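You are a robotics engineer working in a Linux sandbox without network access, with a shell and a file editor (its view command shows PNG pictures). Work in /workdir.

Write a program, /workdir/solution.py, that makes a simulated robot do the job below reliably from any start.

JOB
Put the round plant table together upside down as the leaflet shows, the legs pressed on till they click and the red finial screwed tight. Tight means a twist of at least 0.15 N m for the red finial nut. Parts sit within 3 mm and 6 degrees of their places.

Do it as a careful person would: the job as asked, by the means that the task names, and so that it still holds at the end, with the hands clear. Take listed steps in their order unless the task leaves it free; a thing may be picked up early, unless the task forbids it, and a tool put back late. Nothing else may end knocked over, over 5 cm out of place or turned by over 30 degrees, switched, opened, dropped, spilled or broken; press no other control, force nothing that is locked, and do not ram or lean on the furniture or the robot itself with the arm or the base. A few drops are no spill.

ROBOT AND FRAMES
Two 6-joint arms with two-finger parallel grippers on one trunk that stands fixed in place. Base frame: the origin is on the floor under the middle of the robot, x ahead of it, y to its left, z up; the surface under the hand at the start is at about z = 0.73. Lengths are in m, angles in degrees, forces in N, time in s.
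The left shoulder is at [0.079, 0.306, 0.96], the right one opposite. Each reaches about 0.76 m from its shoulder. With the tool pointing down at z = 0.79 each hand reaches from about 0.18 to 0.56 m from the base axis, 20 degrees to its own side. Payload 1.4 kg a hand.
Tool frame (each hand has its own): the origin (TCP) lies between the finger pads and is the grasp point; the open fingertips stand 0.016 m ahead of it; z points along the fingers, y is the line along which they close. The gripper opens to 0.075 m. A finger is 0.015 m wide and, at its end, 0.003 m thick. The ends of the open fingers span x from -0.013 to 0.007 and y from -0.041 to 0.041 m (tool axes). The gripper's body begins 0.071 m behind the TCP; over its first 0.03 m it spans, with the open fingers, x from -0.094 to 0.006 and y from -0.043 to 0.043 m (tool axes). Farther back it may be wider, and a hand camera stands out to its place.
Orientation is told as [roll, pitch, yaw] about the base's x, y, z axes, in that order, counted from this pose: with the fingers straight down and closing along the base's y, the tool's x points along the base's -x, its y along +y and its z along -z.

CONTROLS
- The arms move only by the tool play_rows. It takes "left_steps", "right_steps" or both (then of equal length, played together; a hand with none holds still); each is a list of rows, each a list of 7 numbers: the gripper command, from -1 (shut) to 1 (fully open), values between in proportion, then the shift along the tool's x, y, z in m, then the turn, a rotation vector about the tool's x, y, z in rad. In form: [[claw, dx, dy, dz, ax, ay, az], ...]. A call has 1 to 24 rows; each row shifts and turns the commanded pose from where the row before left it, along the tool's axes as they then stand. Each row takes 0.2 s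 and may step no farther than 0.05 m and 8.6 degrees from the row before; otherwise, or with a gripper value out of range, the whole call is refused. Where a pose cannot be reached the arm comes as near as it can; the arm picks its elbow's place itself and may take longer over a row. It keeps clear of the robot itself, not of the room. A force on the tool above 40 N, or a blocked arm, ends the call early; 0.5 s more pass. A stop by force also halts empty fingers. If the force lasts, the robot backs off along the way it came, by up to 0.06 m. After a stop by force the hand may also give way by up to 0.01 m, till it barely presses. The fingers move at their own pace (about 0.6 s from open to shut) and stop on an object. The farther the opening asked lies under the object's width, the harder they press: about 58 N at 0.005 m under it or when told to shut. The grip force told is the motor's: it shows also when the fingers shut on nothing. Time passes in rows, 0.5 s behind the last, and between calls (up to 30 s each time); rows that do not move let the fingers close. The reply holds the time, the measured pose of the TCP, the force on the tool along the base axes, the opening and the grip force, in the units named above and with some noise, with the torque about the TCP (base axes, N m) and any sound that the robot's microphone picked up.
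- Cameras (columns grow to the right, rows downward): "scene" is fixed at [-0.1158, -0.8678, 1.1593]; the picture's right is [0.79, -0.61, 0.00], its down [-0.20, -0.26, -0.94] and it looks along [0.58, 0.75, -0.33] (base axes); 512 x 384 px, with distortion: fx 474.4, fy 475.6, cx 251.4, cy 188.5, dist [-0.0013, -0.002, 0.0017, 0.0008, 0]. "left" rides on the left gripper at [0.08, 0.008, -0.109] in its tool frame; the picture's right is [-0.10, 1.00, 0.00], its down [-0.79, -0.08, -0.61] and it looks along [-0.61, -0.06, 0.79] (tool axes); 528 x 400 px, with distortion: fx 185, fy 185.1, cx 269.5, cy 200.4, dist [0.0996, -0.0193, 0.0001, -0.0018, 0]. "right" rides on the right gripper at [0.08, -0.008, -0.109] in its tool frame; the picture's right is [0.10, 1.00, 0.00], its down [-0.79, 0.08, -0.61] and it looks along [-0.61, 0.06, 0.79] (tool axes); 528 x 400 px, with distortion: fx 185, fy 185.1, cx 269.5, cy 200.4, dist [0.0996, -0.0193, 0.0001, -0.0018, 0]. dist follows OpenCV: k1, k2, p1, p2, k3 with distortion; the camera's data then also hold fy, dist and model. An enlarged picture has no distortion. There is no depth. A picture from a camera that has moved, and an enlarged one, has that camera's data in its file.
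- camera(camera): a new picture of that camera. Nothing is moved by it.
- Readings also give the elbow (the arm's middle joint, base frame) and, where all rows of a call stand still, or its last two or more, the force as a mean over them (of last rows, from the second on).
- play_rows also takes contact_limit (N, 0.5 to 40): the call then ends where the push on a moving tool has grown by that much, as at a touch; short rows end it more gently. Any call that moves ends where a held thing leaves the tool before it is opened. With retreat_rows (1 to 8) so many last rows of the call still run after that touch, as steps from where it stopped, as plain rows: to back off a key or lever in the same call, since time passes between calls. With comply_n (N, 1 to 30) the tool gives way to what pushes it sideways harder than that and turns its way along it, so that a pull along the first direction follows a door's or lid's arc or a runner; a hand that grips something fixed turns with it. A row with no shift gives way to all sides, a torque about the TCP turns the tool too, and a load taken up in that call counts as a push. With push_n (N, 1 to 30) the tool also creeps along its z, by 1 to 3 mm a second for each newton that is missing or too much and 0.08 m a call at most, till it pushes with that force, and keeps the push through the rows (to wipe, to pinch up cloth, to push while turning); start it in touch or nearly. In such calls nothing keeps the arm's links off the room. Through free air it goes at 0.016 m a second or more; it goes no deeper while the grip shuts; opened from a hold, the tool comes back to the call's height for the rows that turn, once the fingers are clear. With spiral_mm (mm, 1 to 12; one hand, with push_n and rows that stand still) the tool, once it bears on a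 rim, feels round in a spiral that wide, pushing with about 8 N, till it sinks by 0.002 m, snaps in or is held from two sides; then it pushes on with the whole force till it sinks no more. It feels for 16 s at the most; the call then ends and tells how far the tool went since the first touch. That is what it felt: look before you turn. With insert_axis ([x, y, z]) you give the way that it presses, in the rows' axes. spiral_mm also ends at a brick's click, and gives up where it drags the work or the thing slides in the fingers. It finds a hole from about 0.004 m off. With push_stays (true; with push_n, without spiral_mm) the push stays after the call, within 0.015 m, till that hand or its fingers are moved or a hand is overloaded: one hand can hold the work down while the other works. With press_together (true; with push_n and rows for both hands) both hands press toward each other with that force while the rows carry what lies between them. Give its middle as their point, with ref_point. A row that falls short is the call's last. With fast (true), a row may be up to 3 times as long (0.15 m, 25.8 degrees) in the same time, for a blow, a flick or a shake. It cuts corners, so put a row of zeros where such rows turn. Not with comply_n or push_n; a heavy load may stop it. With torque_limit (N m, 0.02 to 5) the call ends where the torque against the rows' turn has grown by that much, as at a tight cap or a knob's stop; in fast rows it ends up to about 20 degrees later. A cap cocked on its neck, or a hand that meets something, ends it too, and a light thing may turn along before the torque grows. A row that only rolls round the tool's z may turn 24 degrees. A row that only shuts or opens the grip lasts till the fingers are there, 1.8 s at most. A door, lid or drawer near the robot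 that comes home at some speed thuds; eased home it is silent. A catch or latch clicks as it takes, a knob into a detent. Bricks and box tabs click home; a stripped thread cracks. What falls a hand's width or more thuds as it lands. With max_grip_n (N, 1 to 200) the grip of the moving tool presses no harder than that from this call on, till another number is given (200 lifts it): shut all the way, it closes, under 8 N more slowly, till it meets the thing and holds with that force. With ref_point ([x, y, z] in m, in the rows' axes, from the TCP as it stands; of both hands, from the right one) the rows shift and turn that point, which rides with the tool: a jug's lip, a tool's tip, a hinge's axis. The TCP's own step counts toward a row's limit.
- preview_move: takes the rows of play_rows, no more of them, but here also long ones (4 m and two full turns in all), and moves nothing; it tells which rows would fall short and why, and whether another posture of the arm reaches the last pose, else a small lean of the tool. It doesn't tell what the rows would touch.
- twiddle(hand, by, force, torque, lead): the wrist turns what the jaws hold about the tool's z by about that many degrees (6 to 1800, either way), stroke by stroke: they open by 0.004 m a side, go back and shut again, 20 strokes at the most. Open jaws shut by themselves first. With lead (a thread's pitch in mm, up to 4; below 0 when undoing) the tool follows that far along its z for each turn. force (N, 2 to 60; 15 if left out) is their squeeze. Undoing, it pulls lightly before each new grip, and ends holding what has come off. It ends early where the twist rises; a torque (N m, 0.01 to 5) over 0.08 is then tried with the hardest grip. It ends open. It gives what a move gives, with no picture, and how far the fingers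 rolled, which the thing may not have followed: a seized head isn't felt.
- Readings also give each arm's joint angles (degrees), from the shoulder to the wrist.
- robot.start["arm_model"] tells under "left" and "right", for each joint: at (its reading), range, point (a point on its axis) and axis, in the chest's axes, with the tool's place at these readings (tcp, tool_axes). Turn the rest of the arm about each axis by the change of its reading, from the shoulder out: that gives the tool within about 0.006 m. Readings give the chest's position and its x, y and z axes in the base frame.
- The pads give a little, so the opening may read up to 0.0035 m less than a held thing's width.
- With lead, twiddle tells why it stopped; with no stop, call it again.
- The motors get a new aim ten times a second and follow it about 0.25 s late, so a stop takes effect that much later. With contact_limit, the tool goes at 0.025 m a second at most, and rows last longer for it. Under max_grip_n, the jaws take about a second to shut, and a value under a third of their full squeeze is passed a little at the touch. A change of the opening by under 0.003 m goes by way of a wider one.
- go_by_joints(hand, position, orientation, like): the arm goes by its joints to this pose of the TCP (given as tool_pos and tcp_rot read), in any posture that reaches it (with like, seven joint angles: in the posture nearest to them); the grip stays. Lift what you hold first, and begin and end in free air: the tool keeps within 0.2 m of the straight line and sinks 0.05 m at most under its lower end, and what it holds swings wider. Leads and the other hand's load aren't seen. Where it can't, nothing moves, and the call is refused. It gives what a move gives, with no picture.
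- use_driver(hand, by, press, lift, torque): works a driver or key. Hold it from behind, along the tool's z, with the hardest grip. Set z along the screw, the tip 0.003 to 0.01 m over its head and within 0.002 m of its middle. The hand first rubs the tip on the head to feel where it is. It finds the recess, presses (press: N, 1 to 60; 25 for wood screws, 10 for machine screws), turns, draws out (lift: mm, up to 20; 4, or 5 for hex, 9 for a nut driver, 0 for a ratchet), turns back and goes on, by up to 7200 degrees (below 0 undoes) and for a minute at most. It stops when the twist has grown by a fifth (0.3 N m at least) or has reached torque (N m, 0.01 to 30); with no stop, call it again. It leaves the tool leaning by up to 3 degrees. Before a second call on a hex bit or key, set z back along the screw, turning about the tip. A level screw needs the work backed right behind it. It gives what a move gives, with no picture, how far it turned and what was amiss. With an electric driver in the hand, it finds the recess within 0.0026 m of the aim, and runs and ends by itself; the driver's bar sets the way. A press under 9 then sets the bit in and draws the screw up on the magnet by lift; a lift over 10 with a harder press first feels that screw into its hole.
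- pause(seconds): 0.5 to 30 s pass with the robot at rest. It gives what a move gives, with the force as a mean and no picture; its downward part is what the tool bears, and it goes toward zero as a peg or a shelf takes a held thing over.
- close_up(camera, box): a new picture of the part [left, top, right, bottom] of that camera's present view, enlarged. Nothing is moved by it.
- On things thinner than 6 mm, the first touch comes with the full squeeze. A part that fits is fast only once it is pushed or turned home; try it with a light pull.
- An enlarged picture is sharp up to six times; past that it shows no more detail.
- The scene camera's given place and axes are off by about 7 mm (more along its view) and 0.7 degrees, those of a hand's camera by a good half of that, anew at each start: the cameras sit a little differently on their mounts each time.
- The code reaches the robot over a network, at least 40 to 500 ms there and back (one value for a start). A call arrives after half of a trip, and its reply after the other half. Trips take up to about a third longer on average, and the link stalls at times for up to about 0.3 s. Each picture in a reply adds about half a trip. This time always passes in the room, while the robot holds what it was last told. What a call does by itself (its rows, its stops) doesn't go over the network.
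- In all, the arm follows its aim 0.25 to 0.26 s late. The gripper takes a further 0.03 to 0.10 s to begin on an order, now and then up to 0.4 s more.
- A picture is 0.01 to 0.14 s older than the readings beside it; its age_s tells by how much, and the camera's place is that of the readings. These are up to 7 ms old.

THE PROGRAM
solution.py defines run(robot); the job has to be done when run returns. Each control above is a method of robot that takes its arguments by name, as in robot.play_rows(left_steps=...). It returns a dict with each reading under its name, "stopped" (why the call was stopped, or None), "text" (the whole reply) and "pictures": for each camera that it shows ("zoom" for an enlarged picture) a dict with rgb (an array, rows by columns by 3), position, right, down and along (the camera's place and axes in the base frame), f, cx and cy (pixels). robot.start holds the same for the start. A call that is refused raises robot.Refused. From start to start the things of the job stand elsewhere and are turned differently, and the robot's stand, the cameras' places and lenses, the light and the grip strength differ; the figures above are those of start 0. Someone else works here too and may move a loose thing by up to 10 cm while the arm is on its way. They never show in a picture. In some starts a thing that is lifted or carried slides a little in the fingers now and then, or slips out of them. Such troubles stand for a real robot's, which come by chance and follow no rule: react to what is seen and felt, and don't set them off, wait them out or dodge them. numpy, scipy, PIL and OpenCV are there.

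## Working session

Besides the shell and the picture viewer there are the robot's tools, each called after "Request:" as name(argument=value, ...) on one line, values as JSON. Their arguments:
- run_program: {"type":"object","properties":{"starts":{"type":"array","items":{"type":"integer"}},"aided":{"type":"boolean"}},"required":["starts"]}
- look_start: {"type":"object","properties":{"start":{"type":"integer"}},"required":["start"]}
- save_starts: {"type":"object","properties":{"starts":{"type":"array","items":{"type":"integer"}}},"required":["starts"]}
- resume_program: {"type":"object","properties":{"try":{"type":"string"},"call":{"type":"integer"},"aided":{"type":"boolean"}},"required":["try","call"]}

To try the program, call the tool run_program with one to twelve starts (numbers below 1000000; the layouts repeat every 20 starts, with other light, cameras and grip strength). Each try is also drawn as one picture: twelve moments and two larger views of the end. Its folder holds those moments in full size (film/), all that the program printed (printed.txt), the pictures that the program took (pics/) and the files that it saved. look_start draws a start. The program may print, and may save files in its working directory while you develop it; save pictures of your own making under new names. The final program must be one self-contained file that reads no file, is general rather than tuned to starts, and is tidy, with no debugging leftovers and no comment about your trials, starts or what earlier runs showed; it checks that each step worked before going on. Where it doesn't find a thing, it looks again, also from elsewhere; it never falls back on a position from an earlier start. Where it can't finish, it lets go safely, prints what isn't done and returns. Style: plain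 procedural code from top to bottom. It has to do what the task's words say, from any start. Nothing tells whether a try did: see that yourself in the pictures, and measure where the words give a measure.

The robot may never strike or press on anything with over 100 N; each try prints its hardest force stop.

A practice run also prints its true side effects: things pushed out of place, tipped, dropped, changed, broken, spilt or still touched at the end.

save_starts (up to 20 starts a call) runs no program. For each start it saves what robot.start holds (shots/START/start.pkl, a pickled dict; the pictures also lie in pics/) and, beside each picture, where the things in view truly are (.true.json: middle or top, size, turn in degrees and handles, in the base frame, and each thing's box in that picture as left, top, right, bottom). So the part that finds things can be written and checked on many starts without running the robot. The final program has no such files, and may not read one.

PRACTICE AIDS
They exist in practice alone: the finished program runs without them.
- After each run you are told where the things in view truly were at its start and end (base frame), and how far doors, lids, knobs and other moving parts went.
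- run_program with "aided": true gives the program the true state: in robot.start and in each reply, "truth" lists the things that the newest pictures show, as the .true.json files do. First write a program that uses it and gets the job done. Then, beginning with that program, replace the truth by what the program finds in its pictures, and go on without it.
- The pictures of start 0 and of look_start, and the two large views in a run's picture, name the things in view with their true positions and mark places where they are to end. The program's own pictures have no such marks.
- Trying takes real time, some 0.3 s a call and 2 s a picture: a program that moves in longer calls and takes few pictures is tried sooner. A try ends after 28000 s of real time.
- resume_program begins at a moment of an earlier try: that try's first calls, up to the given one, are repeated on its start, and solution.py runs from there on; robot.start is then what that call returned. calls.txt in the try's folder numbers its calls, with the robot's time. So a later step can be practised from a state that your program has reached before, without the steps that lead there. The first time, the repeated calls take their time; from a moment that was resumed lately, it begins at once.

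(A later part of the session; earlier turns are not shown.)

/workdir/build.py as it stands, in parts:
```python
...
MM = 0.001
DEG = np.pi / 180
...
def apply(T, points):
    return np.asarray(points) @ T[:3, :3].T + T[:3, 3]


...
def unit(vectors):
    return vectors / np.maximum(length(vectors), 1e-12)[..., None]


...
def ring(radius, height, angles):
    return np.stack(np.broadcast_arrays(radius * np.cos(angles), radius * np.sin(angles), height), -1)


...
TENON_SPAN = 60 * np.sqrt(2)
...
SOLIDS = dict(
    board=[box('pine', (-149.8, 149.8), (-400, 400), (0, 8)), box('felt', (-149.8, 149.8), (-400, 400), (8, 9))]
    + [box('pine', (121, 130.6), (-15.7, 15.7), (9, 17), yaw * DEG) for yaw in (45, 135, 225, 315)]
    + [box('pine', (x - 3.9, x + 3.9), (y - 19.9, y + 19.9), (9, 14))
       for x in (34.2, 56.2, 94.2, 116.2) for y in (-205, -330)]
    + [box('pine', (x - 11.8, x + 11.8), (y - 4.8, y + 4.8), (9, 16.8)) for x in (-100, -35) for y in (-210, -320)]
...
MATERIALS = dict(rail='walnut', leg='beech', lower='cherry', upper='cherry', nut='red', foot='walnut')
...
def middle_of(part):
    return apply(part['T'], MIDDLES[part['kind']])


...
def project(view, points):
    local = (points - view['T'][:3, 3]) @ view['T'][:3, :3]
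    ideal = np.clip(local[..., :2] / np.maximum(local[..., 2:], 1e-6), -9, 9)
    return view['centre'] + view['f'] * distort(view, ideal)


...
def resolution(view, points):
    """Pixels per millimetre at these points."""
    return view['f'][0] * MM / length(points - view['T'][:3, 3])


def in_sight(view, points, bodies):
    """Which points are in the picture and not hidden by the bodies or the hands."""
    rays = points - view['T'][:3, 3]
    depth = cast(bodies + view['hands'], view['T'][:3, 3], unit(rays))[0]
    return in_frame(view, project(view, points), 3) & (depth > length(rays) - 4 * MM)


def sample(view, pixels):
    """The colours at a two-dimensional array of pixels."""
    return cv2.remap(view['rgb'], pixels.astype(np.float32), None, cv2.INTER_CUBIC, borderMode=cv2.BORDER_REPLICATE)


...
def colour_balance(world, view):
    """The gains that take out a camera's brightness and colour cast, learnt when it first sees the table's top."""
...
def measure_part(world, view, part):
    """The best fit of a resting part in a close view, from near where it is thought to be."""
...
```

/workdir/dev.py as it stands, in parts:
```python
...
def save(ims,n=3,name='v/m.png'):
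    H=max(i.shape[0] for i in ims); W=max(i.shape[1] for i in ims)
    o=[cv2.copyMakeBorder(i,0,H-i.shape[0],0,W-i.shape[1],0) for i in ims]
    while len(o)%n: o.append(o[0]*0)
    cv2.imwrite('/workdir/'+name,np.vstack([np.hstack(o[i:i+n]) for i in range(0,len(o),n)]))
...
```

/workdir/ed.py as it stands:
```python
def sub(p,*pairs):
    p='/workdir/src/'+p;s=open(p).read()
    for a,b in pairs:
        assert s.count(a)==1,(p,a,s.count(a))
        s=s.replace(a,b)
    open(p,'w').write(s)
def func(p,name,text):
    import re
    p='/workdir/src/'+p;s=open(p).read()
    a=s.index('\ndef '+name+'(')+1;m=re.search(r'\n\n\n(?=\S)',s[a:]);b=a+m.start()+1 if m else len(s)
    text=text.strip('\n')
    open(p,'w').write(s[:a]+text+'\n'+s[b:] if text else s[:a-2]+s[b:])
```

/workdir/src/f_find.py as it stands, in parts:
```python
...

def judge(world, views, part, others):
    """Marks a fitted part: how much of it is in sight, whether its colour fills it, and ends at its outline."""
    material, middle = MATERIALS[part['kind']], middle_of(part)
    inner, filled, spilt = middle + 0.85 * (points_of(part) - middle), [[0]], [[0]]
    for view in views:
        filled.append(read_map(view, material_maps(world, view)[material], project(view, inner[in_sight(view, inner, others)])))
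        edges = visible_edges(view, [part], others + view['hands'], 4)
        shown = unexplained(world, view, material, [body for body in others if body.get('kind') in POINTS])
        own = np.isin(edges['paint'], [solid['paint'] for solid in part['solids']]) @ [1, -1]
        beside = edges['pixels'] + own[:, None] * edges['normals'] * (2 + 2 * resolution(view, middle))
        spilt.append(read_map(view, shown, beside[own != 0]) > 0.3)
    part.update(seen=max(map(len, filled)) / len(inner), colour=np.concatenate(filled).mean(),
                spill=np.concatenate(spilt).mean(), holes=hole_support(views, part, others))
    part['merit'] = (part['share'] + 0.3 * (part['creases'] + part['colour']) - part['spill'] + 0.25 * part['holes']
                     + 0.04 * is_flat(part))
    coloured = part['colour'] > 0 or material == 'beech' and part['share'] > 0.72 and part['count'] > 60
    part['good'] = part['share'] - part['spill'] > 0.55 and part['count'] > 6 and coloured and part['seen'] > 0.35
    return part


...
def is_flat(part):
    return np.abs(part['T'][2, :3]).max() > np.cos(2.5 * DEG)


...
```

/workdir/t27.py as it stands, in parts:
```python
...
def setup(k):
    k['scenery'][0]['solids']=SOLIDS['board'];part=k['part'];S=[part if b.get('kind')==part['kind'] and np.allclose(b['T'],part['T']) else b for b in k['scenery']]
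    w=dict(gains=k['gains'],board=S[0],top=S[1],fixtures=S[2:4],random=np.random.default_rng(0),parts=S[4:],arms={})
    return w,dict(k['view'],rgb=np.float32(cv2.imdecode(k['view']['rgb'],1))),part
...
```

```bash
cd /workdir; cat src/b_shapes.py; grep -n "^def \|^class \|^[A-Z_]* = " src/a_geom.py src/c_vision.py | cut -c1-170
```

```text
# ------------------------------------------------------------------------------------------ the kit and the hands

BENCH_Z = 0.73
BOARD_HEIGHT = 9 * MM
CORNERS = [(60, 60), (-60, 60), (-60, -60), (60, -60)]
RAIL_DOWELS = [at for a in (-28, 28) for b in (-60, 60) for at in ((a, b), (b, a))]
LEG_PEGS = [(85, y) for y in (169, 231, 293, 355)]
TENON_SPAN = 60 * np.sqrt(2)
STRETCHER_ARMS = [box('cherry', (side * 12.5, side * 99), (-12, 12), (0, 12)) for side in (-1, 1)] + [
    hole(5.2, (side * TENON_SPAN, 0), z) for side in (-1, 1) for z in (0, 12)]

SOLIDS = dict(
    board=[box('pine', (-149.8, 149.8), (-400, 400), (0, 8)), box('felt', (-149.8, 149.8), (-400, 400), (8, 9))]
    + [box('pine', (121, 130.6), (-15.7, 15.7), (9, 17), yaw * DEG) for yaw in (45, 135, 225, 315)]
    + [box('pine', (x - 3.9, x + 3.9), (y - 19.9, y + 19.9), (9, 14))
       for x in (34.2, 56.2, 94.2, 116.2) for y in (-205, -330)]
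    + [box('pine', (x - 11.8, x + 11.8), (y - 4.8, y + 4.8), (9, 16.8)) for x in (-100, -35) for y in (-210, -320)]
    + [lathe('dowel', [(4.4, 9), (4.4, 21)], at) for at in LEG_PEGS],
    top=[lathe('beech', [(113, 0), (120, 3), (120, 10), (113, 16)])]
    + [lathe('dowel', [(4.9, 16), (4.9, 30.3), (3.6, 32)], at) for at in CORNERS]
    + [lathe('dowel', [(2.9, 16), (2.9, 24.6), (1.9, 26)], at) for at in RAIL_DOWELS],
    rail=[box('walnut', (-45.5, 45.5), (-6.5, 6.5), (0, 30)), hole(3.5, (-28, 0), 0), hole(3.5, (28, 0), 0)],
    leg=[lathe('beech', [(13.4, 0), (13.5, 34), (10, 37), (10, 40), (13.4, 44), (13.5, 47), (10.5, 51), (13, 64),
                         (12.5, 80), (9, 121), (12, 126), (12, 135)]),
         lathe('beech', [(4.5, 135), (4.5, 154.2), (2.7, 156)]), hole(5.3, (0, 0), 0)],
    lower=STRETCHER_ARMS + [box('cherry', (-12.5, 12.5), (-12, 12), (0, 6)),
                            lathe('brass', [(2.9, 6), (2.9, 18), (2.1, 19)])],
    upper=STRETCHER_ARMS + [box('cherry', (-12.5, 12.5), (-12, 12), (6, 12)), hole(3.7, (0, 0), 6),
                            hole(3.7, (0, 0), 12)],
    nut=[lathe('red', [(10.5, 0), (12.5, 2), (12.5, 12), (9, 16), (4, 18)]), hole(3.6, (0, 0), 0)],
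    foot=[lathe('walnut', [(10, 0), (14, 4.4), (14, 14.4), (11, 19.6)]), hole(4.9, (0, 0), 0)])


LEAFLET = [hull('paper', [(x + back, y, z) for x, z in ((0, 0), (152, 263)) for back in (0, 3) for y in (-214, 214)])]
EASEL = [hull('paper', [(x, y, z) for x, z in ((0, 0), (152, 263), (165, 263), (165, 0)) for y in (-214, 214)])]
STAND = [box('hand', (-100, 162), (-430, 430), (782, 850))]


def finger(side):
    """One finger, with its pad in the plane y = 0 of the tool, from slices of (z, back x, inner y, outer y)."""
    slices = [(15.5, -6.2, -0.2, 2.6), (-10.9, -28.6, 0.7, 7.5), (-40, -55, 2.6, 19.8), (-52, -92, 3.4, 24.8),
              (-68, -92, 3.4, 24.8)]
    return [hull('hand', [(x, side * y, z) for z, back, *ys in pair for x in (back, 6.5) for y in ys])
            for pair in zip(slices, slices[1:])]


def surface_points(solids, spacing):
    """Points all over the surface of these solids, corners and edges first."""
    points = []
    for solid in solids:
        if 'planes' in solid:
            points += [solid['corners'], along_lines(solid['edges'], spacing / 2)[0]]
            steps = np.linspace(0, 1, 2 + int(4 * solid['reach'] / spacing))
            shares = np.array([(a, b, 1 - a - b) for a in steps for b in steps if a + b <= 1])
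            points += list(shares @ solid['corners'][ConvexHull(solid['corners']).simplices])
        else:
            profile = np.column_stack([solid['radii'], solid['heights']])
            for radius, height in [*profile, *along_lines(np.stack([profile[:-1], profile[1:]], 1), spacing)[0]]:
                angles = np.linspace(0, 2 * np.pi, 4 + int(10 * radius / spacing), endpoint=False)
                points.append(solid['foot'] + ring(radius, height, angles))
    points, kept = np.vstack(points), []
    while len(points):
        kept.append(points[0])
        points = points[length(points - points[0]) > 0.75 * spacing]
    return np.array(kept)


FINGERS = {side: finger(side) for side in (-1, 1)}
PALM = [box('hand', (-93, 6), (-42, 42), (-88, -62)), box('hand', (-92, -70), (-15, 15), (-108, -88)),
        lathe('hand', [(29, -198), (29, -88)], (-44, 0))]
CAMERA_BOOM = [lathe('hand', [(11, -139), (19, -125), (19, -119), (11, -105)], (85, 0)),
               box('hand', (-15, 70), (-6, 6), (-128, -117))]
FINGER_POINTS = {side: np.vstack([solids[0]['corners'], surface_points(solids[:1], 6 * MM),
                                  surface_points(solids[1:], 13 * MM)]) for side, solids in FINGERS.items()}
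PALM_POINTS = surface_points(PALM, 20 * MM)
BOOM_POINTS = surface_points(CAMERA_BOOM, 13 * MM)
POINTS = {kind: surface_points([s for s in solids if s['paint'] != PAINT['hole']], 8 * MM)
          for kind, solids in SOLIDS.items() if kind not in ('board', 'top')}
POINTS['top'] = ring(0.12, np.array([[0], [0.014]]), np.arange(0, 360, 10) * DEG).reshape(-1, 3)
SKINS = {kind: surface_points(SOLIDS[kind], 3.5 * MM) for kind in POINTS if kind != 'top'}
MIDDLES = {kind: (points[:, 2].max() / 2) * Z for kind, points in POINTS.items()}
KIT = dict(rail=4, leg=4, lower=1, upper=1, nut=1, foot=4)
MATERIALS = dict(rail='walnut', leg='beech', lower='cherry', upper='cherry', nut='red', foot='walnut')
ROUND = ('leg', 'nut', 'foot')

# How a loose part may rest, as far as its rough outline tells: its axis that points up, and its height (mm).
STANCES = dict(rail=[(Z, 0), (Y, 0), (X, 0), (Z, 6), (Y, 6)], leg=[(Z, 0), (X, 0)], nut=[(Z, 0)], foot=[(Z, 0)],
               lower=[(Z, 0), (Z, 7), (Y, 0)], upper=[(Z, 0), (Z, 7), (Y, 0)])


def make_body(kind, T, **more):
    return dict(kind=kind, solids=SOLIDS[kind], T=T, **more)


def middle_of(part):
    return apply(part['T'], MIDDLES[part['kind']])


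def points_of(part):
    return apply(part['T'], POINTS[part['kind']])


def resting_pose(kind, up, yaw):
    """The pose of a part that rests on the plane z = 0 with its middle over the origin."""
    R = turn(yaw * Z) @ (turn(np.pi * X) if up[2] < 0 else swing(up, Z))
    return pose(-R @ MIDDLES[kind] - ((POINTS[kind] - MIDDLES[kind]) @ up).min() * Z, R)


def hand_bodies(T, opening):
    fingers = [dict(solids=FINGERS[side], T=T @ pose(side * opening / 2 * Y)) for side in (-1, 1)]
    return fingers + [dict(solids=PALM, T=T)]
src/a_geom.py:15:MM = 0.001
src/a_geom.py:16:DEG = np.pi / 180
src/a_geom.py:18:HANDS = ('left', 'right')
src/a_geom.py:21:class Setback(Exception):
src/a_geom.py:25:class Stop(Setback):
src/a_geom.py:31:def turn(vector):
src/a_geom.py:36:def turn_vector(rotation):
src/a_geom.py:40:def pose(position=(0, 0, 0), rotation=np.eye(3)):
src/a_geom.py:46:def inverse(T):
src/a_geom.py:50:def apply(T, points):
src/a_geom.py:54:def shifted(T, by):
src/a_geom.py:58:def nudged(T, twist):
src/a_geom.py:64:def twist_between(A, B):
src/a_geom.py:69:def length(vectors):
src/a_geom.py:73:def unit(vectors):
src/a_geom.py:77:def angle_between(a, b):
src/a_geom.py:81:def swing(a, b):
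src/a_geom.py:91:COLOURS = dict(bench=(205, 175, 130), felt=(125, 138, 135), beech=(200, 155, 112), pine=(205, 165, 100),
src/a_geom.py:94:PAINT = {name: index for index, name in enumerate(COLOURS)}
src/a_geom.py:95:PALETTE = np.array(list(COLOURS.values()), float)
src/a_geom.py:98:def hull(paint, corners_mm):
src/a_geom.py:110:def box(paint, xs, ys, zs, yaw=0.0):
src/a_geom.py:114:def lathe(paint, profile_mm, at_mm=(0, 0)):
src/a_geom.py:123:def hole(radius_mm, at_mm, height_mm):
src/a_geom.py:128:def ray_hits(solid, eye, rays):
src/a_geom.py:157:def cast(bodies, eye, rays):
src/a_geom.py:176:def solid_distance(solid, points):
src/a_geom.py:186:def along_lines(lines, spacing):
src/a_geom.py:195:def ring(radius, height, angles):
src/a_geom.py:199:def solid_edges(solid, eye, spacing):
src/c_vision.py:5:def make_view(picture):
src/c_vision.py:13:def distort(view, ideal):
src/c_vision.py:22:def project(view, points):
src/c_vision.py:28:def pixel_rays(view, pixels):
src/c_vision.py:35:def in_frame(view, pixels, margin=0):
src/c_vision.py:39:def resolution(view, points):
src/c_vision.py:44:def in_sight(view, points, bodies):
src/c_vision.py:51:def sample(view, pixels):
src/c_vision.py:56:CONTRAST = np.array([[1 / 3, 1 / 3, 1 / 3], [2, 0, -2], [2, -3, 0]])
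src/c_vision.py:59:def visible_edges(view, bodies, others, spacing):
src/c_vision.py:86:def edge_candidates(view, edges, reach):
src/c_vision.py:108:def match_edges(rates, offsets, strength, weight, reach, information, pull):
src/c_vision.py:127:def spread(shift, tilt):
src/c_vision.py:132:def fit_pose(views, bodies, others, prior, information, reaches, start=None):
```

```bash
cd /workdir; cat t14.py; cat t12.py; cat t22.py; sed -n 127,160p src/c_vision.py
```

```text
from dev import *
W=pickle.load(open('W.pkl','rb'))
for s in dict.fromkeys(map(int,sys.argv[1:])):
    w=W[s];w['unknown']=[];w.setdefault('random',np.random.default_rng(0));w['parts']=true_bodies(truths(s),w);out=[];t0=time.time()
    for p in w['parts']:
        if p['tilt']<80:
            g=ground_under(w,points_of(p))[:,2].max()
            if p['T'][2,3]<g: p['T'][2,3]=g
    for kind in KIT:
        for p in sorted([p for p in w['parts'] if p['kind']==kind],key=lambda p:min(length(middle_of(p)-a['base']) for a in w['arms'].values())):
            pl=next_place(w,p);goal=w['top']['T']@pl;NOTES.clear();t=time.time()
            try:
                st=next_step(w,p,goal);txt=NOTES[-1][10:].replace('[0 0] ','').replace('right','R').replace('left','L')
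            except Setback as e: txt='FAIL '+kind
            if len(sys.argv)==2 or 'FAIL' in txt or txt.count('[')>3 or float(txt.split()[1])>4: print(s,fmt(middle_of(p)),txt,'%.1fs'%(time.time()-t))
            p.update(T=goal,place=pl)
    print(s,'total %.0fs'%(time.time()-t0))
from dev import *
for s in map(int,sys.argv[1:] or (0,2,3,5,7,12,14,17)):
    w=load_world(f'runs/009_start{s}/world.pkl');t=time.time();w['gains']={};NOTES.clear()
    find_parts(w,w['views'])
    print(s,'%.1fs'%(time.time()-t),len(NOTES),compare(w,s))
if len(sys.argv)==2:
    print('\n'.join(NOTES));save([overlay(v,w['parts'],scenery(w)+v['hands'],sc=1) for v in w['views'][:1]+w['views'][3:]])
from dev import *
import dev
C=eval(sys.argv[1])
if C: dev.CONTRAST[2]=C[:3];dev.FAINT=C[3:]
kinds=sys.argv[2].split(',');res={};nb=0
dev.keep=lambda *a,**k: last.update(k)
last={}
rnd=np.random.default_rng(0)
for f in sorted(glob.glob('runs/*/kept.pkl')):
    f=os.path.dirname(f)
    if f<'runs/'+(sys.argv[3] if len(sys.argv)>3 else '011'): continue
    st,log=pickle.load(open(f+'/log.pkl','rb'))
    if 'truth' not in st: continue
    for k in pickle.load(open(f+'/kept.pkl','rb')):
        if k['tag']!='grip' or k['part']['kind'] not in kinds or 'shift' not in k: continue
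        k['view']['rgb']=np.float32(cv2.imdecode(k['view']['rgb'],1));kind=k['part']['kind']
        S=k['scenery'];D=S[0]['T']@inverse(true_board(things(st)))
        tr=[apply(D,t['centre']) for t in things(log[k['call']-1][2]) if KIND.get(t['name'])==kind]
        if not tr: continue
        c=min(tr,key=lambda c:length(c-middle_of(k['part'])))
        dev.hand_pose=lambda arm:k['hand'];dev.scenery=lambda w:S
        w=dict(gains=k['gains'],board=S[0],top=S[1],fixtures=S[2:4])
        T0=k['part']['T']
        if length(c-middle_of(k['part']))>0.004 and kind in('nut','foot'): T0=pose(c-MIDDLES[kind])
        for p in (0,1):
            P=k['hand']@pose(PINCH)
            T=P@nudged(np.eye(4),p*rnd.normal(size=6)*[.003,0,.003,0,.1,0])@inverse(P)@T0
            arm=dict(held=k['part'],grip=inverse(k['hand'])@T,opening=k['opening'])
            measure_grip(w,arm,k['view'],k['shift'],k['tilt'])
            e=length(middle_of(last['best'])-c)/MM;res.setdefault((kind,p),[]).append((e,last['best']['share']))
            if e>3.5: print(f[5:],k['call'],kind,p,'%.1f'%e,NOTES[-1][5:130])
        k['view']=None
for k,v in sorted(res.items()): v=np.array(v);print(k,len(v),'err med %.1f p90 %.1f'%(np.median(v[:,0]),np.percentile(v[:,0],90)),'share med %.2f min %.2f'%(np.median(v[:,1]),v[:,1].min()))
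def spread(shift, tilt):
    """The information matrix of a pose that is known to these standard deviations."""
    return np.diag(1 / np.concatenate([np.broadcast_to(shift, 3), np.broadcast_to(tilt, 3)]) ** 2)


def fit_pose(views, bodies, others, prior, information, reaches, start=None):
    """Moves the bodies, which ride on the frame prior, till their edges lie on those in the views.

    Returns that frame's new pose T, the information won, and the share and number of outline points that met a real edge.
    """
    T, local = prior if start is None else start, inverse(prior)
    sharpness = np.array([resolution(view, T[:3, 3]) for view in views])
    for widest in reaches:
        moved = [dict(body, T=T @ local @ body['T']) for body in bodies]
        parts = []
        for view, reach in zip(views, np.maximum(widest * sharpness / sharpness.max(initial=0), 3)):
            edges = visible_edges(view, moved, others + view.get('hands', []), 4 + reach / 4)
            if len(edges['points']):
                rates = np.hstack([edges['slopes'], np.cross(edges['points'] - T[:3, 3], edges['slopes'])])
                weight = np.where(edges['outline'], 1.0, 0.5) * min(0.5, 40 / len(rates))
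                inner = length(edges['pixels'][:, None] - edges['pixels'][edges['outline']]).min(1, initial=99) > 5
                parts.append((rates, *edge_candidates(view, edges, reach), weight, np.full(len(rates), float(reach)),
                              edges['outline'], inner))
        if not parts:
            return dict(T=T, won=np.zeros((6, 6)), share=0.0, count=0, creases=0.0)
        *data, outline, inner = (np.concatenate(column) for column in zip(*parts))
        change, won, met = match_edges(*data, information, twist_between(T, prior))
        T = nudged(T, change)
    count = met[outline].sum()
    return dict(T=T, won=won, share=count / max(outline.sum(), 1), count=count, creases=np.sum(met[inner] - 0.5) / len(met))
```

```bash
cd /workdir; cat t27.py; cat dev.py | head -70
```

```text
from dev import *
import dev, multiprocessing as mp
K=pickle.load(open('exam.pkl','rb'));dev.keep=lambda *a,**k:0
def setup(k):
    k['scenery'][0]['solids']=SOLIDS['board'];part=k['part'];S=[part if b.get('kind')==part['kind'] and np.allclose(b['T'],part['T']) else b for b in k['scenery']]
    w=dict(gains=k['gains'],board=S[0],top=S[1],fixtures=S[2:4],random=np.random.default_rng(0),parts=S[4:],arms={})
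    return w,dict(k['view'],rgb=np.float32(cv2.imdecode(k['view']['rgb'],1))),part
def score(k,f):
    t=k['truth'];ok=f['good']
    if t is None: return (9*ok,'%s FALSE part, accepted=%s'%(k['name'],ok)+' %s share %.2f col %.2f spill %.2f'%(f['kind'],f['share'],f['colour'],f['spill']))
    e=length(middle_of(f)-t['c'])/MM;tl=np.arccos(np.clip(f['T'][2,2],-1,1))/DEG
    dy=0 if f['kind'] in ROUND or abs(f['T'][2,0])>0.9 else (np.arctan2(f['T'][1,0],f['T'][0,0])/DEG-t['yaw']+90)%180-90
    return (max(e/3,abs(tl-t['tilt'])/(7 if f['kind'] in ROUND else 4),abs(dy)/3,9*(not ok)),'%s %s e%.1f tilt %.0f/%d dyaw %.0f share %.2f col %.2f spill %.2f seen %.2f holes %.1f %s'%(k['name'],f['kind'],e,tl,t['tilt'],dy,f['share'],f['colour'],f['spill'],f['seen'],f['holes'],'' if ok else 'REJ'))
def one(i):
    k=K[i];t=time.process_time()
    f=k['best'] if sys.argv[1]=='old' else measure_part(*setup(k))
    return score(k,f)+(time.process_time()-t,)
if __name__=='__main__':
    if sys.argv[1]=='show':
        ims=[];ECHO[0]=True
        for n in sys.argv[2:]:
            k=[k for k in K if k['name']==n][0];w,v,p=setup(k);f=measure_part(w,v,p);print(score(k,f)[1],k['truth'] and fmt(k['truth']['c']))
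            ims.append(overlay(v,[f],without(scenery(w),p)+v['hands'],sc=1,sp=3,gain=1.4))
        save(ims,min(3,len(ims)))
    else:
        I=[i for i,k in enumerate(K) if sys.argv[1]!='hard' or k['name']>'17' and k['part']['kind']!='leg']
        R=mp.Pool(2).map(one,I,4);s=np.array([r[0] for r in R])
        print(len(R),'bad',(s>1).sum(),'very',(s>2).sum(),'median %.2f'%np.median(s),'time %.1f'%np.mean([r[2] for r in R]))
        for r in R:
            if r[0]>float((sys.argv+[1])[2]): print(r[1])
import glob,pickle,time,sys,json
import os
if os.path.exists("/workdir/v/m.png"): os.remove("/workdir/v/m.png")
exec(compile(''.join(open(f).read() for f in sorted(glob.glob('/workdir/src/[a-y]_*.py'))),'/workdir/build.py','exec'))
open('/workdir/build.py','w').write(''.join(open(f).read() for f in sorted(glob.glob('/workdir/src/[a-y]_*.py'))))
np.set_printoptions(precision=2,suppress=True,linewidth=200)
KIND={'walnut apron rail':'rail','walnut bun foot':'foot','stretcher with the stud':'lower','stretcher with the middle hole':'upper','turned table leg':'leg','red finial nut':'nut','round plant table top':'top'}
def things(r):
    t=r['truth']; return t['things'] if isinstance(t,dict) else t
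def true_board(tr):
    t=([t for t in tr if t['name'].endswith('table top')]+[dict(centre=[.405,-.09],yaw=-90)])[0]
    return pose([*t['centre'][:2],0.73],turn(Z*(t['yaw']+90)*DEG))
def tw(t): return np.r_[t[:3]/MM,t[3:]/DEG]
def overlay(view,bodies,others=[],sc=2,sp=3,gain=1):
    im=cv2.resize(np.clip(view['rgb'][:,:,::-1]*gain,0,255).astype(np.uint8),None,fx=sc,fy=sc,interpolation=cv2.INTER_CUBIC)
    e=visible_edges(view,bodies,others,sp)
    for p,o in zip(e['pixels'],e['outline']):
        p=np.round((p+0.5)*sc-0.5).astype(int); im[p[1],p[0]]=(0,255,0) if o else (255,0,255)
    return im
def save(ims,n=3,name='v/m.png'):
    H=max(i.shape[0] for i in ims); W=max(i.shape[1] for i in ims)
    o=[cv2.copyMakeBorder(i,0,H-i.shape[0],0,W-i.shape[1],0) for i in ims]
    while len(o)%n: o.append(o[0]*0)
    cv2.imwrite('/workdir/'+name,np.vstack([np.hstack(o[i:i+n]) for i in range(0,len(o),n)]))
def tool(r,h):
    a=np.array(r[h+'_tcp_rot'])*DEG
    return pose(r[h+'_tool_pos'],turn(a[2]*Z)@turn(a[1]*Y)@turn(a[0]*X)@np.diag([-1.,1,-1]))
import types
def truths(s):
    out=[]
    for c in ('scene','left','right'):
        for t in json.load(open(f'/workdir/shots/{s}/pics/000_{c}.true.json'))['things']:
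            if t['name'] in KIND and not any(o['centre']==t['centre'] for o in out): out.append(t)
    return out
def start_world(s):
    st=pickle.load(open(f'/workdir/shots/{s}/start.pkl','rb'))
    w=make_world(types.SimpleNamespace(start=st));get_bearings(w);return w
HALF=dict(rail=15,foot=9.8,nut=9,leg=78,lower=9.5,upper=6)
def true_bodies(tr,w=None):
    D=np.eye(4) if w is None else w['board']['T']@inverse(true_board(tr));out=[]
    for t in tr:
        k=KIND.get(t['name'],'top')
        if k=='top': continue
        tilt=t.get('tilt',0);R=turn(t['yaw']*DEG*Z)@turn((tilt if tilt>80 else 0)*DEG*X)
        out.append(make_body(k,D@pose(t['centre'],R)@pose(-HALF[k]*MM*Z),tilt=tilt))
    return out
def mapim(w,v):
    m=material_maps(w,v);im=np.zeros(v['rgb'].shape)
    for n,c in dict(walnut=(0,255,0),red=(0,0,255),cherry=(255,0,255),beech=(255,200,100)).items(): im+=((m[n]+1)/2*(m[n]!=0))[...,None]*c
    im[m['red']==0]=60
    return im.clip(0,255).astype(np.uint8)
def load_world(f):
    w=pickle.load(open(f,'rb'))
    for v in w['views']: v['rgb']=np.float32(v['rgb'])
    return w
def compare(w,s):
    P=true_bodies(truths(s%20),w);out=[];used=[]
    for p in P:
        c=[q for q in w['parts'] if q['kind']==p['kind']]
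        q=min(c,key=lambda q:length(middle_of(q)-middle_of(p)),default=None)
        e=99 if q is None else length(middle_of(q)-middle_of(p))/MM
        if e>15: out.append('MISS %s(%d,%d)'%(p['kind'],*middle_of(p)[:2]*1000));continue
        used.append(q);tl=np.arccos(q['T'][2,2])/DEG
        if e>3 or abs(tl-p['tilt'])>8: out.append('%s(%d,%d) e%.0f T%d/%d'%(p['kind'],*middle_of(p)[:2]*1000,e,tl,p['tilt']))
    return '; '.join(out+['FALSE %s%s'%(q['kind'],fmt(q['T'])) for q in without(w['parts'],*used)])
def replay(folder):
    st,log=pickle.load(open(folder+'/log.pkl','rb'));arms={n:make_arm(st,n) for n in HANDS};out=[]
    nom={n:dict(a,errors=np.zeros((6,6))) for n,a in arms.items()};cmd={n:a['read'] for n,a in arms.items()}
    for i,(n,k,r,t) in enumerate(log,1):
        if isinstance(r,str): continue
```

```bash
cd /workdir; export OMP_NUM_THREADS=1; cat > t32.py <<'E'
from t27 import *
for k in K:
    if k['part']['kind'] in('lower','upper'):
        w,v,p=setup(k);f=measure_part(w,v,p)
        tw_={'lower':'upper','upper':'lower'}[p['kind']];o=p['kind'];p.update(kind=tw_,solids=SOLIDS[tw_]);g=measure_part(w,v,p)
        print(k['name'],o,'%.2f vs %.2f'%(f['merit'],g['merit']),'share %.2f %.2f holes %.1f %.1f seen %.2f'%(f['share'],g['share'],f['holes'],g['holes'],f['seen']))
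E
python3 t32.py
```

```text
13:11:235 lower 1.48 vs 1.68 share 0.90 0.86 holes 1.0 1.9 seen 0.95
13:11:255 upper 1.75 vs 1.42 share 0.92 0.85 holes 2.0 1.0 seen 0.92
13:18:213 lower 1.48 vs 1.71 share 0.91 0.89 holes 1.0 2.0 seen 0.91
13:18:242 upper 1.75 vs 1.45 share 0.92 0.89 holes 2.0 1.0 seen 0.92
13:6:305 lower 1.95 vs 2.20 share 0.89 0.89 holes 3.0 4.0 seen 1.00
13:6:332 upper 2.00 vs 1.43 share 0.92 0.86 holes 3.0 1.0 seen 0.88
17:20:216 lower 1.48 vs 1.57 share 0.90 0.87 holes 1.0 1.8 seen 0.95
17:20:238 upper 1.76 vs 1.42 share 0.92 0.86 holes 2.0 1.0 seen 0.94
17:21:209 lower 0.82 vs 1.59 share 0.73 0.83 holes -0.9 2.0 seen 0.95
17:21:216 lower 1.97 vs 1.68 share 0.90 0.86 holes 3.0 2.0 seen 1.00
17:21:238 upper 1.98 vs 1.38 share 0.90 0.82 holes 3.0 1.0 seen 0.80
17:21:241 upper 2.17 vs 1.85 share 0.84 0.79 holes 4.0 3.0 seen 0.99
17:21:255 upper 2.20 vs 2.00 share 0.88 0.91 holes 4.0 3.0 seen 1.00
17:22:267 lower 1.94 vs 1.65 share 0.91 0.85 holes 3.0 2.2 seen 1.00
17:22:291 upper 1.75 vs 1.45 share 0.92 0.88 holes 2.0 1.0 seen 0.94
17:27:267 lower 1.47 vs 1.28 share 0.89 0.89 holes 1.0 0.3 seen 1.00
17:27:289 upper 1.75 vs 1.43 share 0.92 0.87 holes 2.0 1.0 seen 1.00
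17:28:341 lower 1.97 vs 1.10 share 0.90 0.73 holes 3.0 1.0 seen 1.00
17:28:345 lower 1.70 vs 1.95 share 0.89 0.89 holes 2.0 3.0 seen 1.00
17:28:371 upper 2.00 vs 1.44 share 0.92 0.87 holes 3.0 1.0 seen 0.88
17:28:388 upper 2.00 vs 1.43 share 0.92 0.87 holes 3.0 1.0 seen 0.88
17:32:252 lower 1.69 vs 1.42 share 0.88 0.86 holes 2.0 1.0 seen 1.00
17:32:276 upper 1.99 vs 1.46 share 0.91 0.90 holes 3.0 1.0 seen 0.99
18:41:19 lower 1.75 vs 2.01 share 0.91 0.91 holes 2.0 3.0 seen 1.00
18:41:22 upper 1.41 vs 1.71 share 0.87 0.91 holes 1.0 2.0 seen 1.00
18:41:27 upper 1.66 vs 1.44 share 0.88 0.90 holes 2.0 1.0 seen 0.95
18:42:7 lower 1.71 vs 1.41 share 0.91 0.73 holes 2.0 1.7 seen 1.00
18:42:11 lower 1.45 vs 1.93 share 0.91 0.89 holes 1.0 3.0 seen 0.90
18:43:17 upper 2.23 vs 1.69 share 0.91 0.88 holes 4.0 2.0 seen 1.00
18:43:21 upper 1.74 vs 1.41 share 0.92 0.85 holes 2.0 1.0 seen 1.00
18:49:7 upper 1.98 vs 1.72 share 0.91 0.91 holes 3.0 2.0 seen 1.00
18:49:11 upper 1.95 vs 1.69 share 0.90 0.90 holes 3.0 2.0 seen 1.00
18:54:9 upper 2.25 vs 1.93 share 0.90 0.91 holes 4.3 3.0 seen 1.00
18:55:19 lower 1.69 vs 1.74 share 0.89 0.74 holes 2.0 3.0 seen 1.00
18:55:23 lower 1.45 vs 1.92 share 0.91 0.88 holes 1.0 3.0 seen 0.92
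```

```bash
cd /workdir; export OMP_NUM_THREADS=1; cat > t33.py <<'E'
from t27 import *
ims=[]
for k in K:
    if k['part']['kind'] in('lower','upper'):
        w,v,p=setup(k);f=k['best'];c=project(v,middle_of(f));r=resolution(v,middle_of(f))*26
        M=np.array([[80/r,0,80-c[0]*80/r],[0,80/r,80-c[1]*80/r]]);im=cv2.warpAffine(v['rgb'][:,:,::-1],M,(160,160),flags=cv2.INTER_CUBIC).clip(0,255).astype(np.uint8)
        cv2.putText(im,k['name']+p['kind'][0]+(' T' if k['truth'] else ' ?'),(2,12),0,0.4,(0,255,0));ims.append(im)
save(ims,8)
E
python3 t33.py; cat t26.py
```

```text
from dev import *
# collects the examine views with their truth
out=[]
for f in sorted(glob.glob('runs/*/kept.pkl')):
    f=os.path.dirname(f)
    if f<'runs/013': continue
    st,log=pickle.load(open(f+'/log.pkl','rb'))
    if 'truth' not in st or not any(t['name'].endswith('table top') for t in things(st)): continue
    for k in pickle.load(open(f+'/kept.pkl','rb')):
        if k['tag']!='examine': continue
        kind=k['part']['kind'];D=k['scenery'][0]['T']@inverse(true_board(things(st)))
        tr=[dict(t,c=apply(D,t['centre'])) for t in things(log[k['call']-1][2])+things(log[k['call']-2][2]) if KIND.get(t['name'])==kind]
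        t=min(tr,key=lambda t:length(t['c']-middle_of(k['part'])),default=None)
        if t and length(t['c']-middle_of(k['part']))>0.035: t=None
        out.append(dict(k,truth=t,name=f[6:].replace('_start',':')+':%d'%k['call']))
pickle.dump(out,open('exam.pkl','wb'));print(len(out))
```

View /workdir/v/m.png

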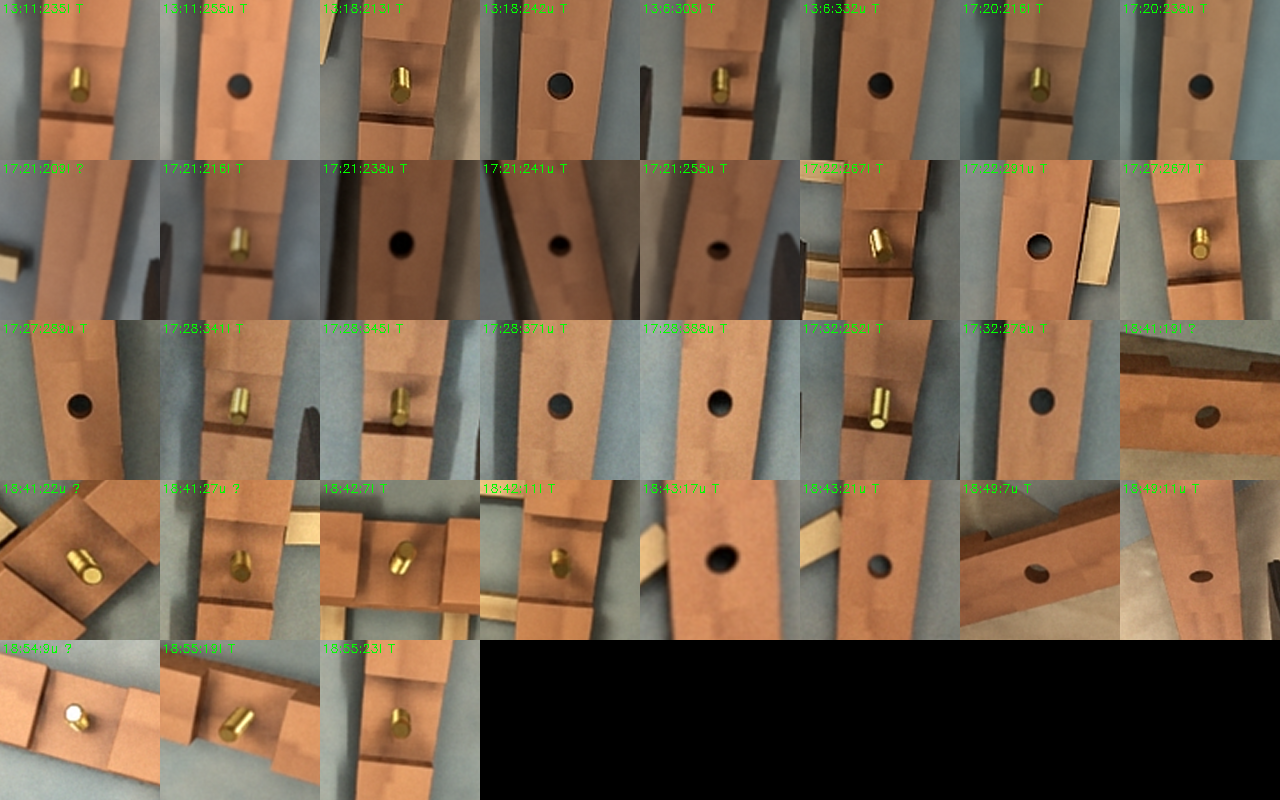

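```bash
cd /workdir; export OMP_NUM_THREADS=1; cp -r src src_018; cat > t34.py <<'E'
from t27 import *
for k in K:
    if k['part']['kind'] in('lower','upper'):
        w,v,p=setup(k);f=k['best'];angles=np.linspace(0,2*np.pi,12,endpoint=False);o=[]
        for at,r in (((0,0,12.5),2.9),((0,0,12),3.7),((TENON_SPAN,0,12),5.2),((-TENON_SPAN,0,12),5.2)):
            px=project(v,apply(f['T'],np.array(at)*MM+ring(r*MM*np.array([[0.55],[1.5]]),0.0,angles)))
            i,a=np.log(np.median(sample(v,px),axis=1)+5);g=np.log(np.median(sample(v,px),axis=1)[0]*k['gains'].get(v['camera'],1)+8);o.append('%.2f/%.2f'%((i-a)@[-1,2,-1],g@[-1,2,-1]))
        print(k['name'],p['kind'],*o)
E
python3 t34.py
```

```text
13:11:235 lower 0.20/0.36 0.36/0.33 0.10/0.00 -0.19/-0.24
13:11:255 upper 0.11/0.02 0.08/0.01 -0.00/-0.08 -0.00/-0.08
13:18:213 lower 0.53/0.53 0.52/0.44 0.01/-0.05 -0.03/-0.11
13:18:242 upper 0.07/-0.01 0.12/0.05 -0.08/-0.14 0.01/-0.10
13:6:305 lower 0.64/0.56 0.58/0.53 0.11/0.04 0.12/0.04
13:6:332 upper 0.08/-0.02 -0.01/-0.07 0.03/-0.02 -0.01/-0.11
17:20:216 lower 0.34/0.49 0.53/0.45 0.07/-0.03 0.19/0.11
17:20:238 upper 0.18/0.09 0.18/0.12 0.03/-0.04 0.01/-0.09
17:21:209 lower 0.00/-0.12 -0.02/-0.11 -0.01/-0.09 0.01/0.02
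17:21:216 lower 0.23/0.27 0.33/0.29 0.10/-0.02 -0.03/-0.11
17:21:238 upper -0.11/-0.16 -0.21/-0.25 -0.03/-0.11 -0.11/-0.21
17:21:241 upper -0.04/-0.16 -0.11/-0.23 -0.19/-0.24 0.05/-0.05
17:21:255 upper 0.09/-0.02 0.07/-0.03 0.12/-0.04 -0.01/-0.10
17:22:267 lower 0.56/0.52 0.38/0.34 0.04/-0.00 0.05/-0.04
17:22:291 upper 0.08/-0.01 0.07/0.01 0.02/-0.06 0.01/-0.10
17:27:267 lower 0.43/0.37 0.39/0.28 0.06/-0.02 0.10/-0.01
17:27:289 upper 0.30/0.14 0.16/0.07 0.04/-0.03 -0.36/-0.40
17:28:341 lower 0.21/0.25 0.16/0.29 0.11/0.02 -0.03/-0.09
17:28:345 lower 0.41/0.39 0.50/0.37 0.17/0.07 -0.07/-0.16
17:28:371 upper 0.09/0.00 0.10/0.05 -0.08/-0.13 0.01/-0.08
17:28:388 upper 0.11/0.02 0.11/0.06 0.06/-0.04 -0.00/-0.10
17:32:252 lower 0.12/0.30 0.37/0.31 -0.00/-0.09 0.10/-0.04
17:32:276 upper 0.13/-0.00 0.12/0.02 0.28/0.17 0.14/0.03
18:41:19 lower 0.01/-0.04 -0.01/-0.06 -0.02/-0.10 -0.01/-0.09
18:41:22 upper 0.34/0.33 0.37/0.29 0.20/0.11 0.16/0.04
18:41:27 upper 0.40/0.31 0.44/0.32 0.01/-0.06 -0.04/-0.13
18:42:7 lower 0.35/0.35 0.49/0.37 0.03/-0.06 -0.12/-0.18
18:42:11 lower 0.48/0.40 0.49/0.37 0.05/-0.03 -0.02/-0.08
18:43:17 upper 0.04/-0.04 -0.12/-0.17 0.01/-0.08 0.00/-0.09
18:43:21 upper 0.06/-0.03 0.02/-0.05 0.04/-0.05 0.09/-0.02
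18:49:7 upper 0.08/-0.04 0.03/-0.09 0.10/0.00 0.09/-0.05
18:49:11 upper 0.10/-0.05 0.03/-0.09 0.01/-0.11 0.12/-0.00
18:54:9 upper 0.20/0.15 0.34/0.21 0.02/-0.10 0.01/-0.07
18:55:19 lower 0.35/0.28 0.29/0.27 0.08/-0.01 0.04/-0.05
18:55:23 lower 0.48/0.37 0.45/0.34 -0.01/-0.10 -0.00/-0.10
```

```bash
cd /workdir; export OMP_NUM_THREADS=1; cat > t34.py <<'E'
from t27 import *
for k in K:
    if k['part']['kind'] in('lower','upper'):
        w,v,p=setup(k);f=k['best'];o=[]
        st=np.arange(-12,12,.5)*MM;pts=middle_of(f)+np.stack(np.meshgrid(st,st),-1)@v['T'][:3,:2].T
        y=np.log(sample(v,project(v,pts))*colour_balance(w,v)+8)@[-1,2,-1];y=cv2.blur(y,(3,3))
        print(k['name'],p['kind'],*[(y>t).sum()/4 for t in (.2,.25,.3,.35)],end=' | ')
E
python3 t34.py
```

```text
13:11:235 lower 51.5 44.75 39.75 30.0 | 13:11:255 upper 0.0 0.0 0.0 0.0 | 13:18:213 lower 57.0 53.25 48.5 42.25 | 13:18:242 upper 2.25 0.75 0.5 0.5 | 13:6:305 lower 56.75 49.5 42.5 31.5 | 13:6:332 upper 0.0 0.0 0.0 0.0 | 17:20:216 lower 51.25 45.75 41.25 31.5 | 17:20:238 upper 0.0 0.0 0.0 0.0 | 17:21:209 lower 0.0 0.0 0.0 0.0 | 17:21:216 lower 42.5 29.0 20.75 8.75 | 17:21:238 upper 0.0 0.0 0.0 0.0 | 17:21:241 upper 0.0 0.0 0.0 0.0 | 17:21:255 upper 0.0 0.0 0.0 0.0 | 17:22:267 lower 49.5 40.25 35.75 30.25 | 17:22:291 upper 0.0 0.0 0.0 0.0 | 17:27:267 lower 48.75 44.25 34.75 25.25 | 17:27:289 upper 2.0 1.75 0.75 0.0 | 17:28:341 lower 53.0 37.75 27.5 14.5 | 17:28:345 lower 58.75 51.5 41.75 27.0 | 17:28:371 upper 0.0 0.0 0.0 0.0 | 17:28:388 upper 0.25 0.0 0.0 0.0 | 17:32:252 lower 90.25 75.5 56.5 46.25 | 17:32:276 upper 0.0 0.0 0.0 0.0 | 18:41:19 lower 0.0 0.0 0.0 0.0 | 18:41:22 upper 60.75 52.0 37.75 24.0 | 18:41:27 upper 44.25 40.75 36.0 29.0 | 18:42:7 lower 47.75 40.75 31.75 21.0 | 18:42:11 lower 38.25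 35.0 28.5 22.5 | 18:43:17 upper 0.0 0.0 0.0 0.0 | 18:43:21 upper 0.0 0.0 0.0 0.0 | 18:49:7 upper 0.0 0.0 0.0 0.0 | 18:49:11 upper 0.0 0.0 0.0 0.0 | 18:54:9 upper 10.75 7.25 4.5 1.25 | 18:55:19 lower 48.5 37.75 28.0 16.0 | 18:55:23 lower 38.75 33.75 27.75 15.75 | /workdir/t34.py:6: RuntimeWarning: invalid value encountered in log
  y=np.log(sample(v,project(v,pts))*colour_balance(w,v)+8)@[-1,2,-1];y=cv2.blur(y,(3,3))
```

```bash
cd /workdir; export OMP_NUM_THREADS=1; cat > /tmp/e.py <<'E'
import sys;sys.path.insert(0,'/workdir')
from ed import *
sub('f_find.py',('''def judge(world, views, part, others):''','''def stud_support(world, view, part, others):
    """Above zero where brass gleams at a stretcher's middle just if it should in this pose, else below zero."""
    spot = apply(part['T'], 12.5 * MM * Z)
    if MATERIALS[part['kind']] != 'cherry' or not in_sight(view, spot[None], others)[0]:
        return 0.0
    disc = spot + ring(np.sqrt(np.arange(2, 64, 4))[:, None] * MM, 0.0, np.arange(24) * 15 * DEG) @ view['T'][:3, :3].T
    colours = sample(view, project(view, disc)).clip(0, 255)
    brass = (np.log(colours * colour_balance(world, view) + 8) @ [-1, 2, -1] > 0.2) | (colours.min(-1) > 225)
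    due = part['kind'] == 'lower' and part['T'][:3, 2] @ unit(view['T'][:3, 3] - spot) > -0.3
    return (1 if due else -1) * np.clip(brass.mean() / 0.04 - 1, -1, 1) * np.clip(resolution(view, spot) - 0.5, 0, 1)


def judge(world, views, part, others):'''),
('''+ 0.04 * is_flat(part))''','''+ 0.04 * is_flat(part) + 0.4 * sum(stud_support(world, view, part, others) for view in views))'''))
E
python3 /tmp/e.py; python3 t32.py | awk '{print $1,$2,$3,$5}' | paste - - - -
```

```text
13:11:235 lower 1.88 1.28	13:11:255 upper 2.15 1.90	13:18:213 lower 1.88 1.31	13:18:242 upper 2.07 1.85
13:6:305 lower 2.35 1.80	13:6:332 upper 2.27 1.77	17:20:216 lower 1.88 1.17	17:20:238 upper 2.16 1.90
17:21:209 lower 0.91 1.28	17:21:216 lower 2.37 1.28	17:21:238 upper 2.36 1.82	17:21:241 upper 2.57 2.26
17:21:255 upper 2.60 2.40	17:22:267 lower 2.34 1.25	17:22:291 upper 2.05 1.88	17:27:267 lower 1.87 0.88
17:27:289 upper 1.89 1.61	17:28:341 lower 2.37 0.70	17:28:345 lower 2.10 1.55	17:28:371 upper 2.40 1.89
17:28:388 upper 2.29 1.73	17:32:252 lower 2.09 1.25	17:32:276 upper 2.39 1.88	18:41:19 lower 2.13 2.20
18:41:22 upper 1.01 2.11	18:41:27 upper 1.26 1.84	18:42:7 lower 2.11 1.01	18:42:11 lower 1.85 1.53
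18:43:17 upper 2.53 1.98	18:43:21 upper 2.14 1.72	18:49:7 upper 2.35 2.12	18:49:11 upper 2.32 2.09
18:54:9 upper 1.85 2.33	18:55:19 lower 2.09 1.34	18:55:23 lower 1.85 1.52	
```

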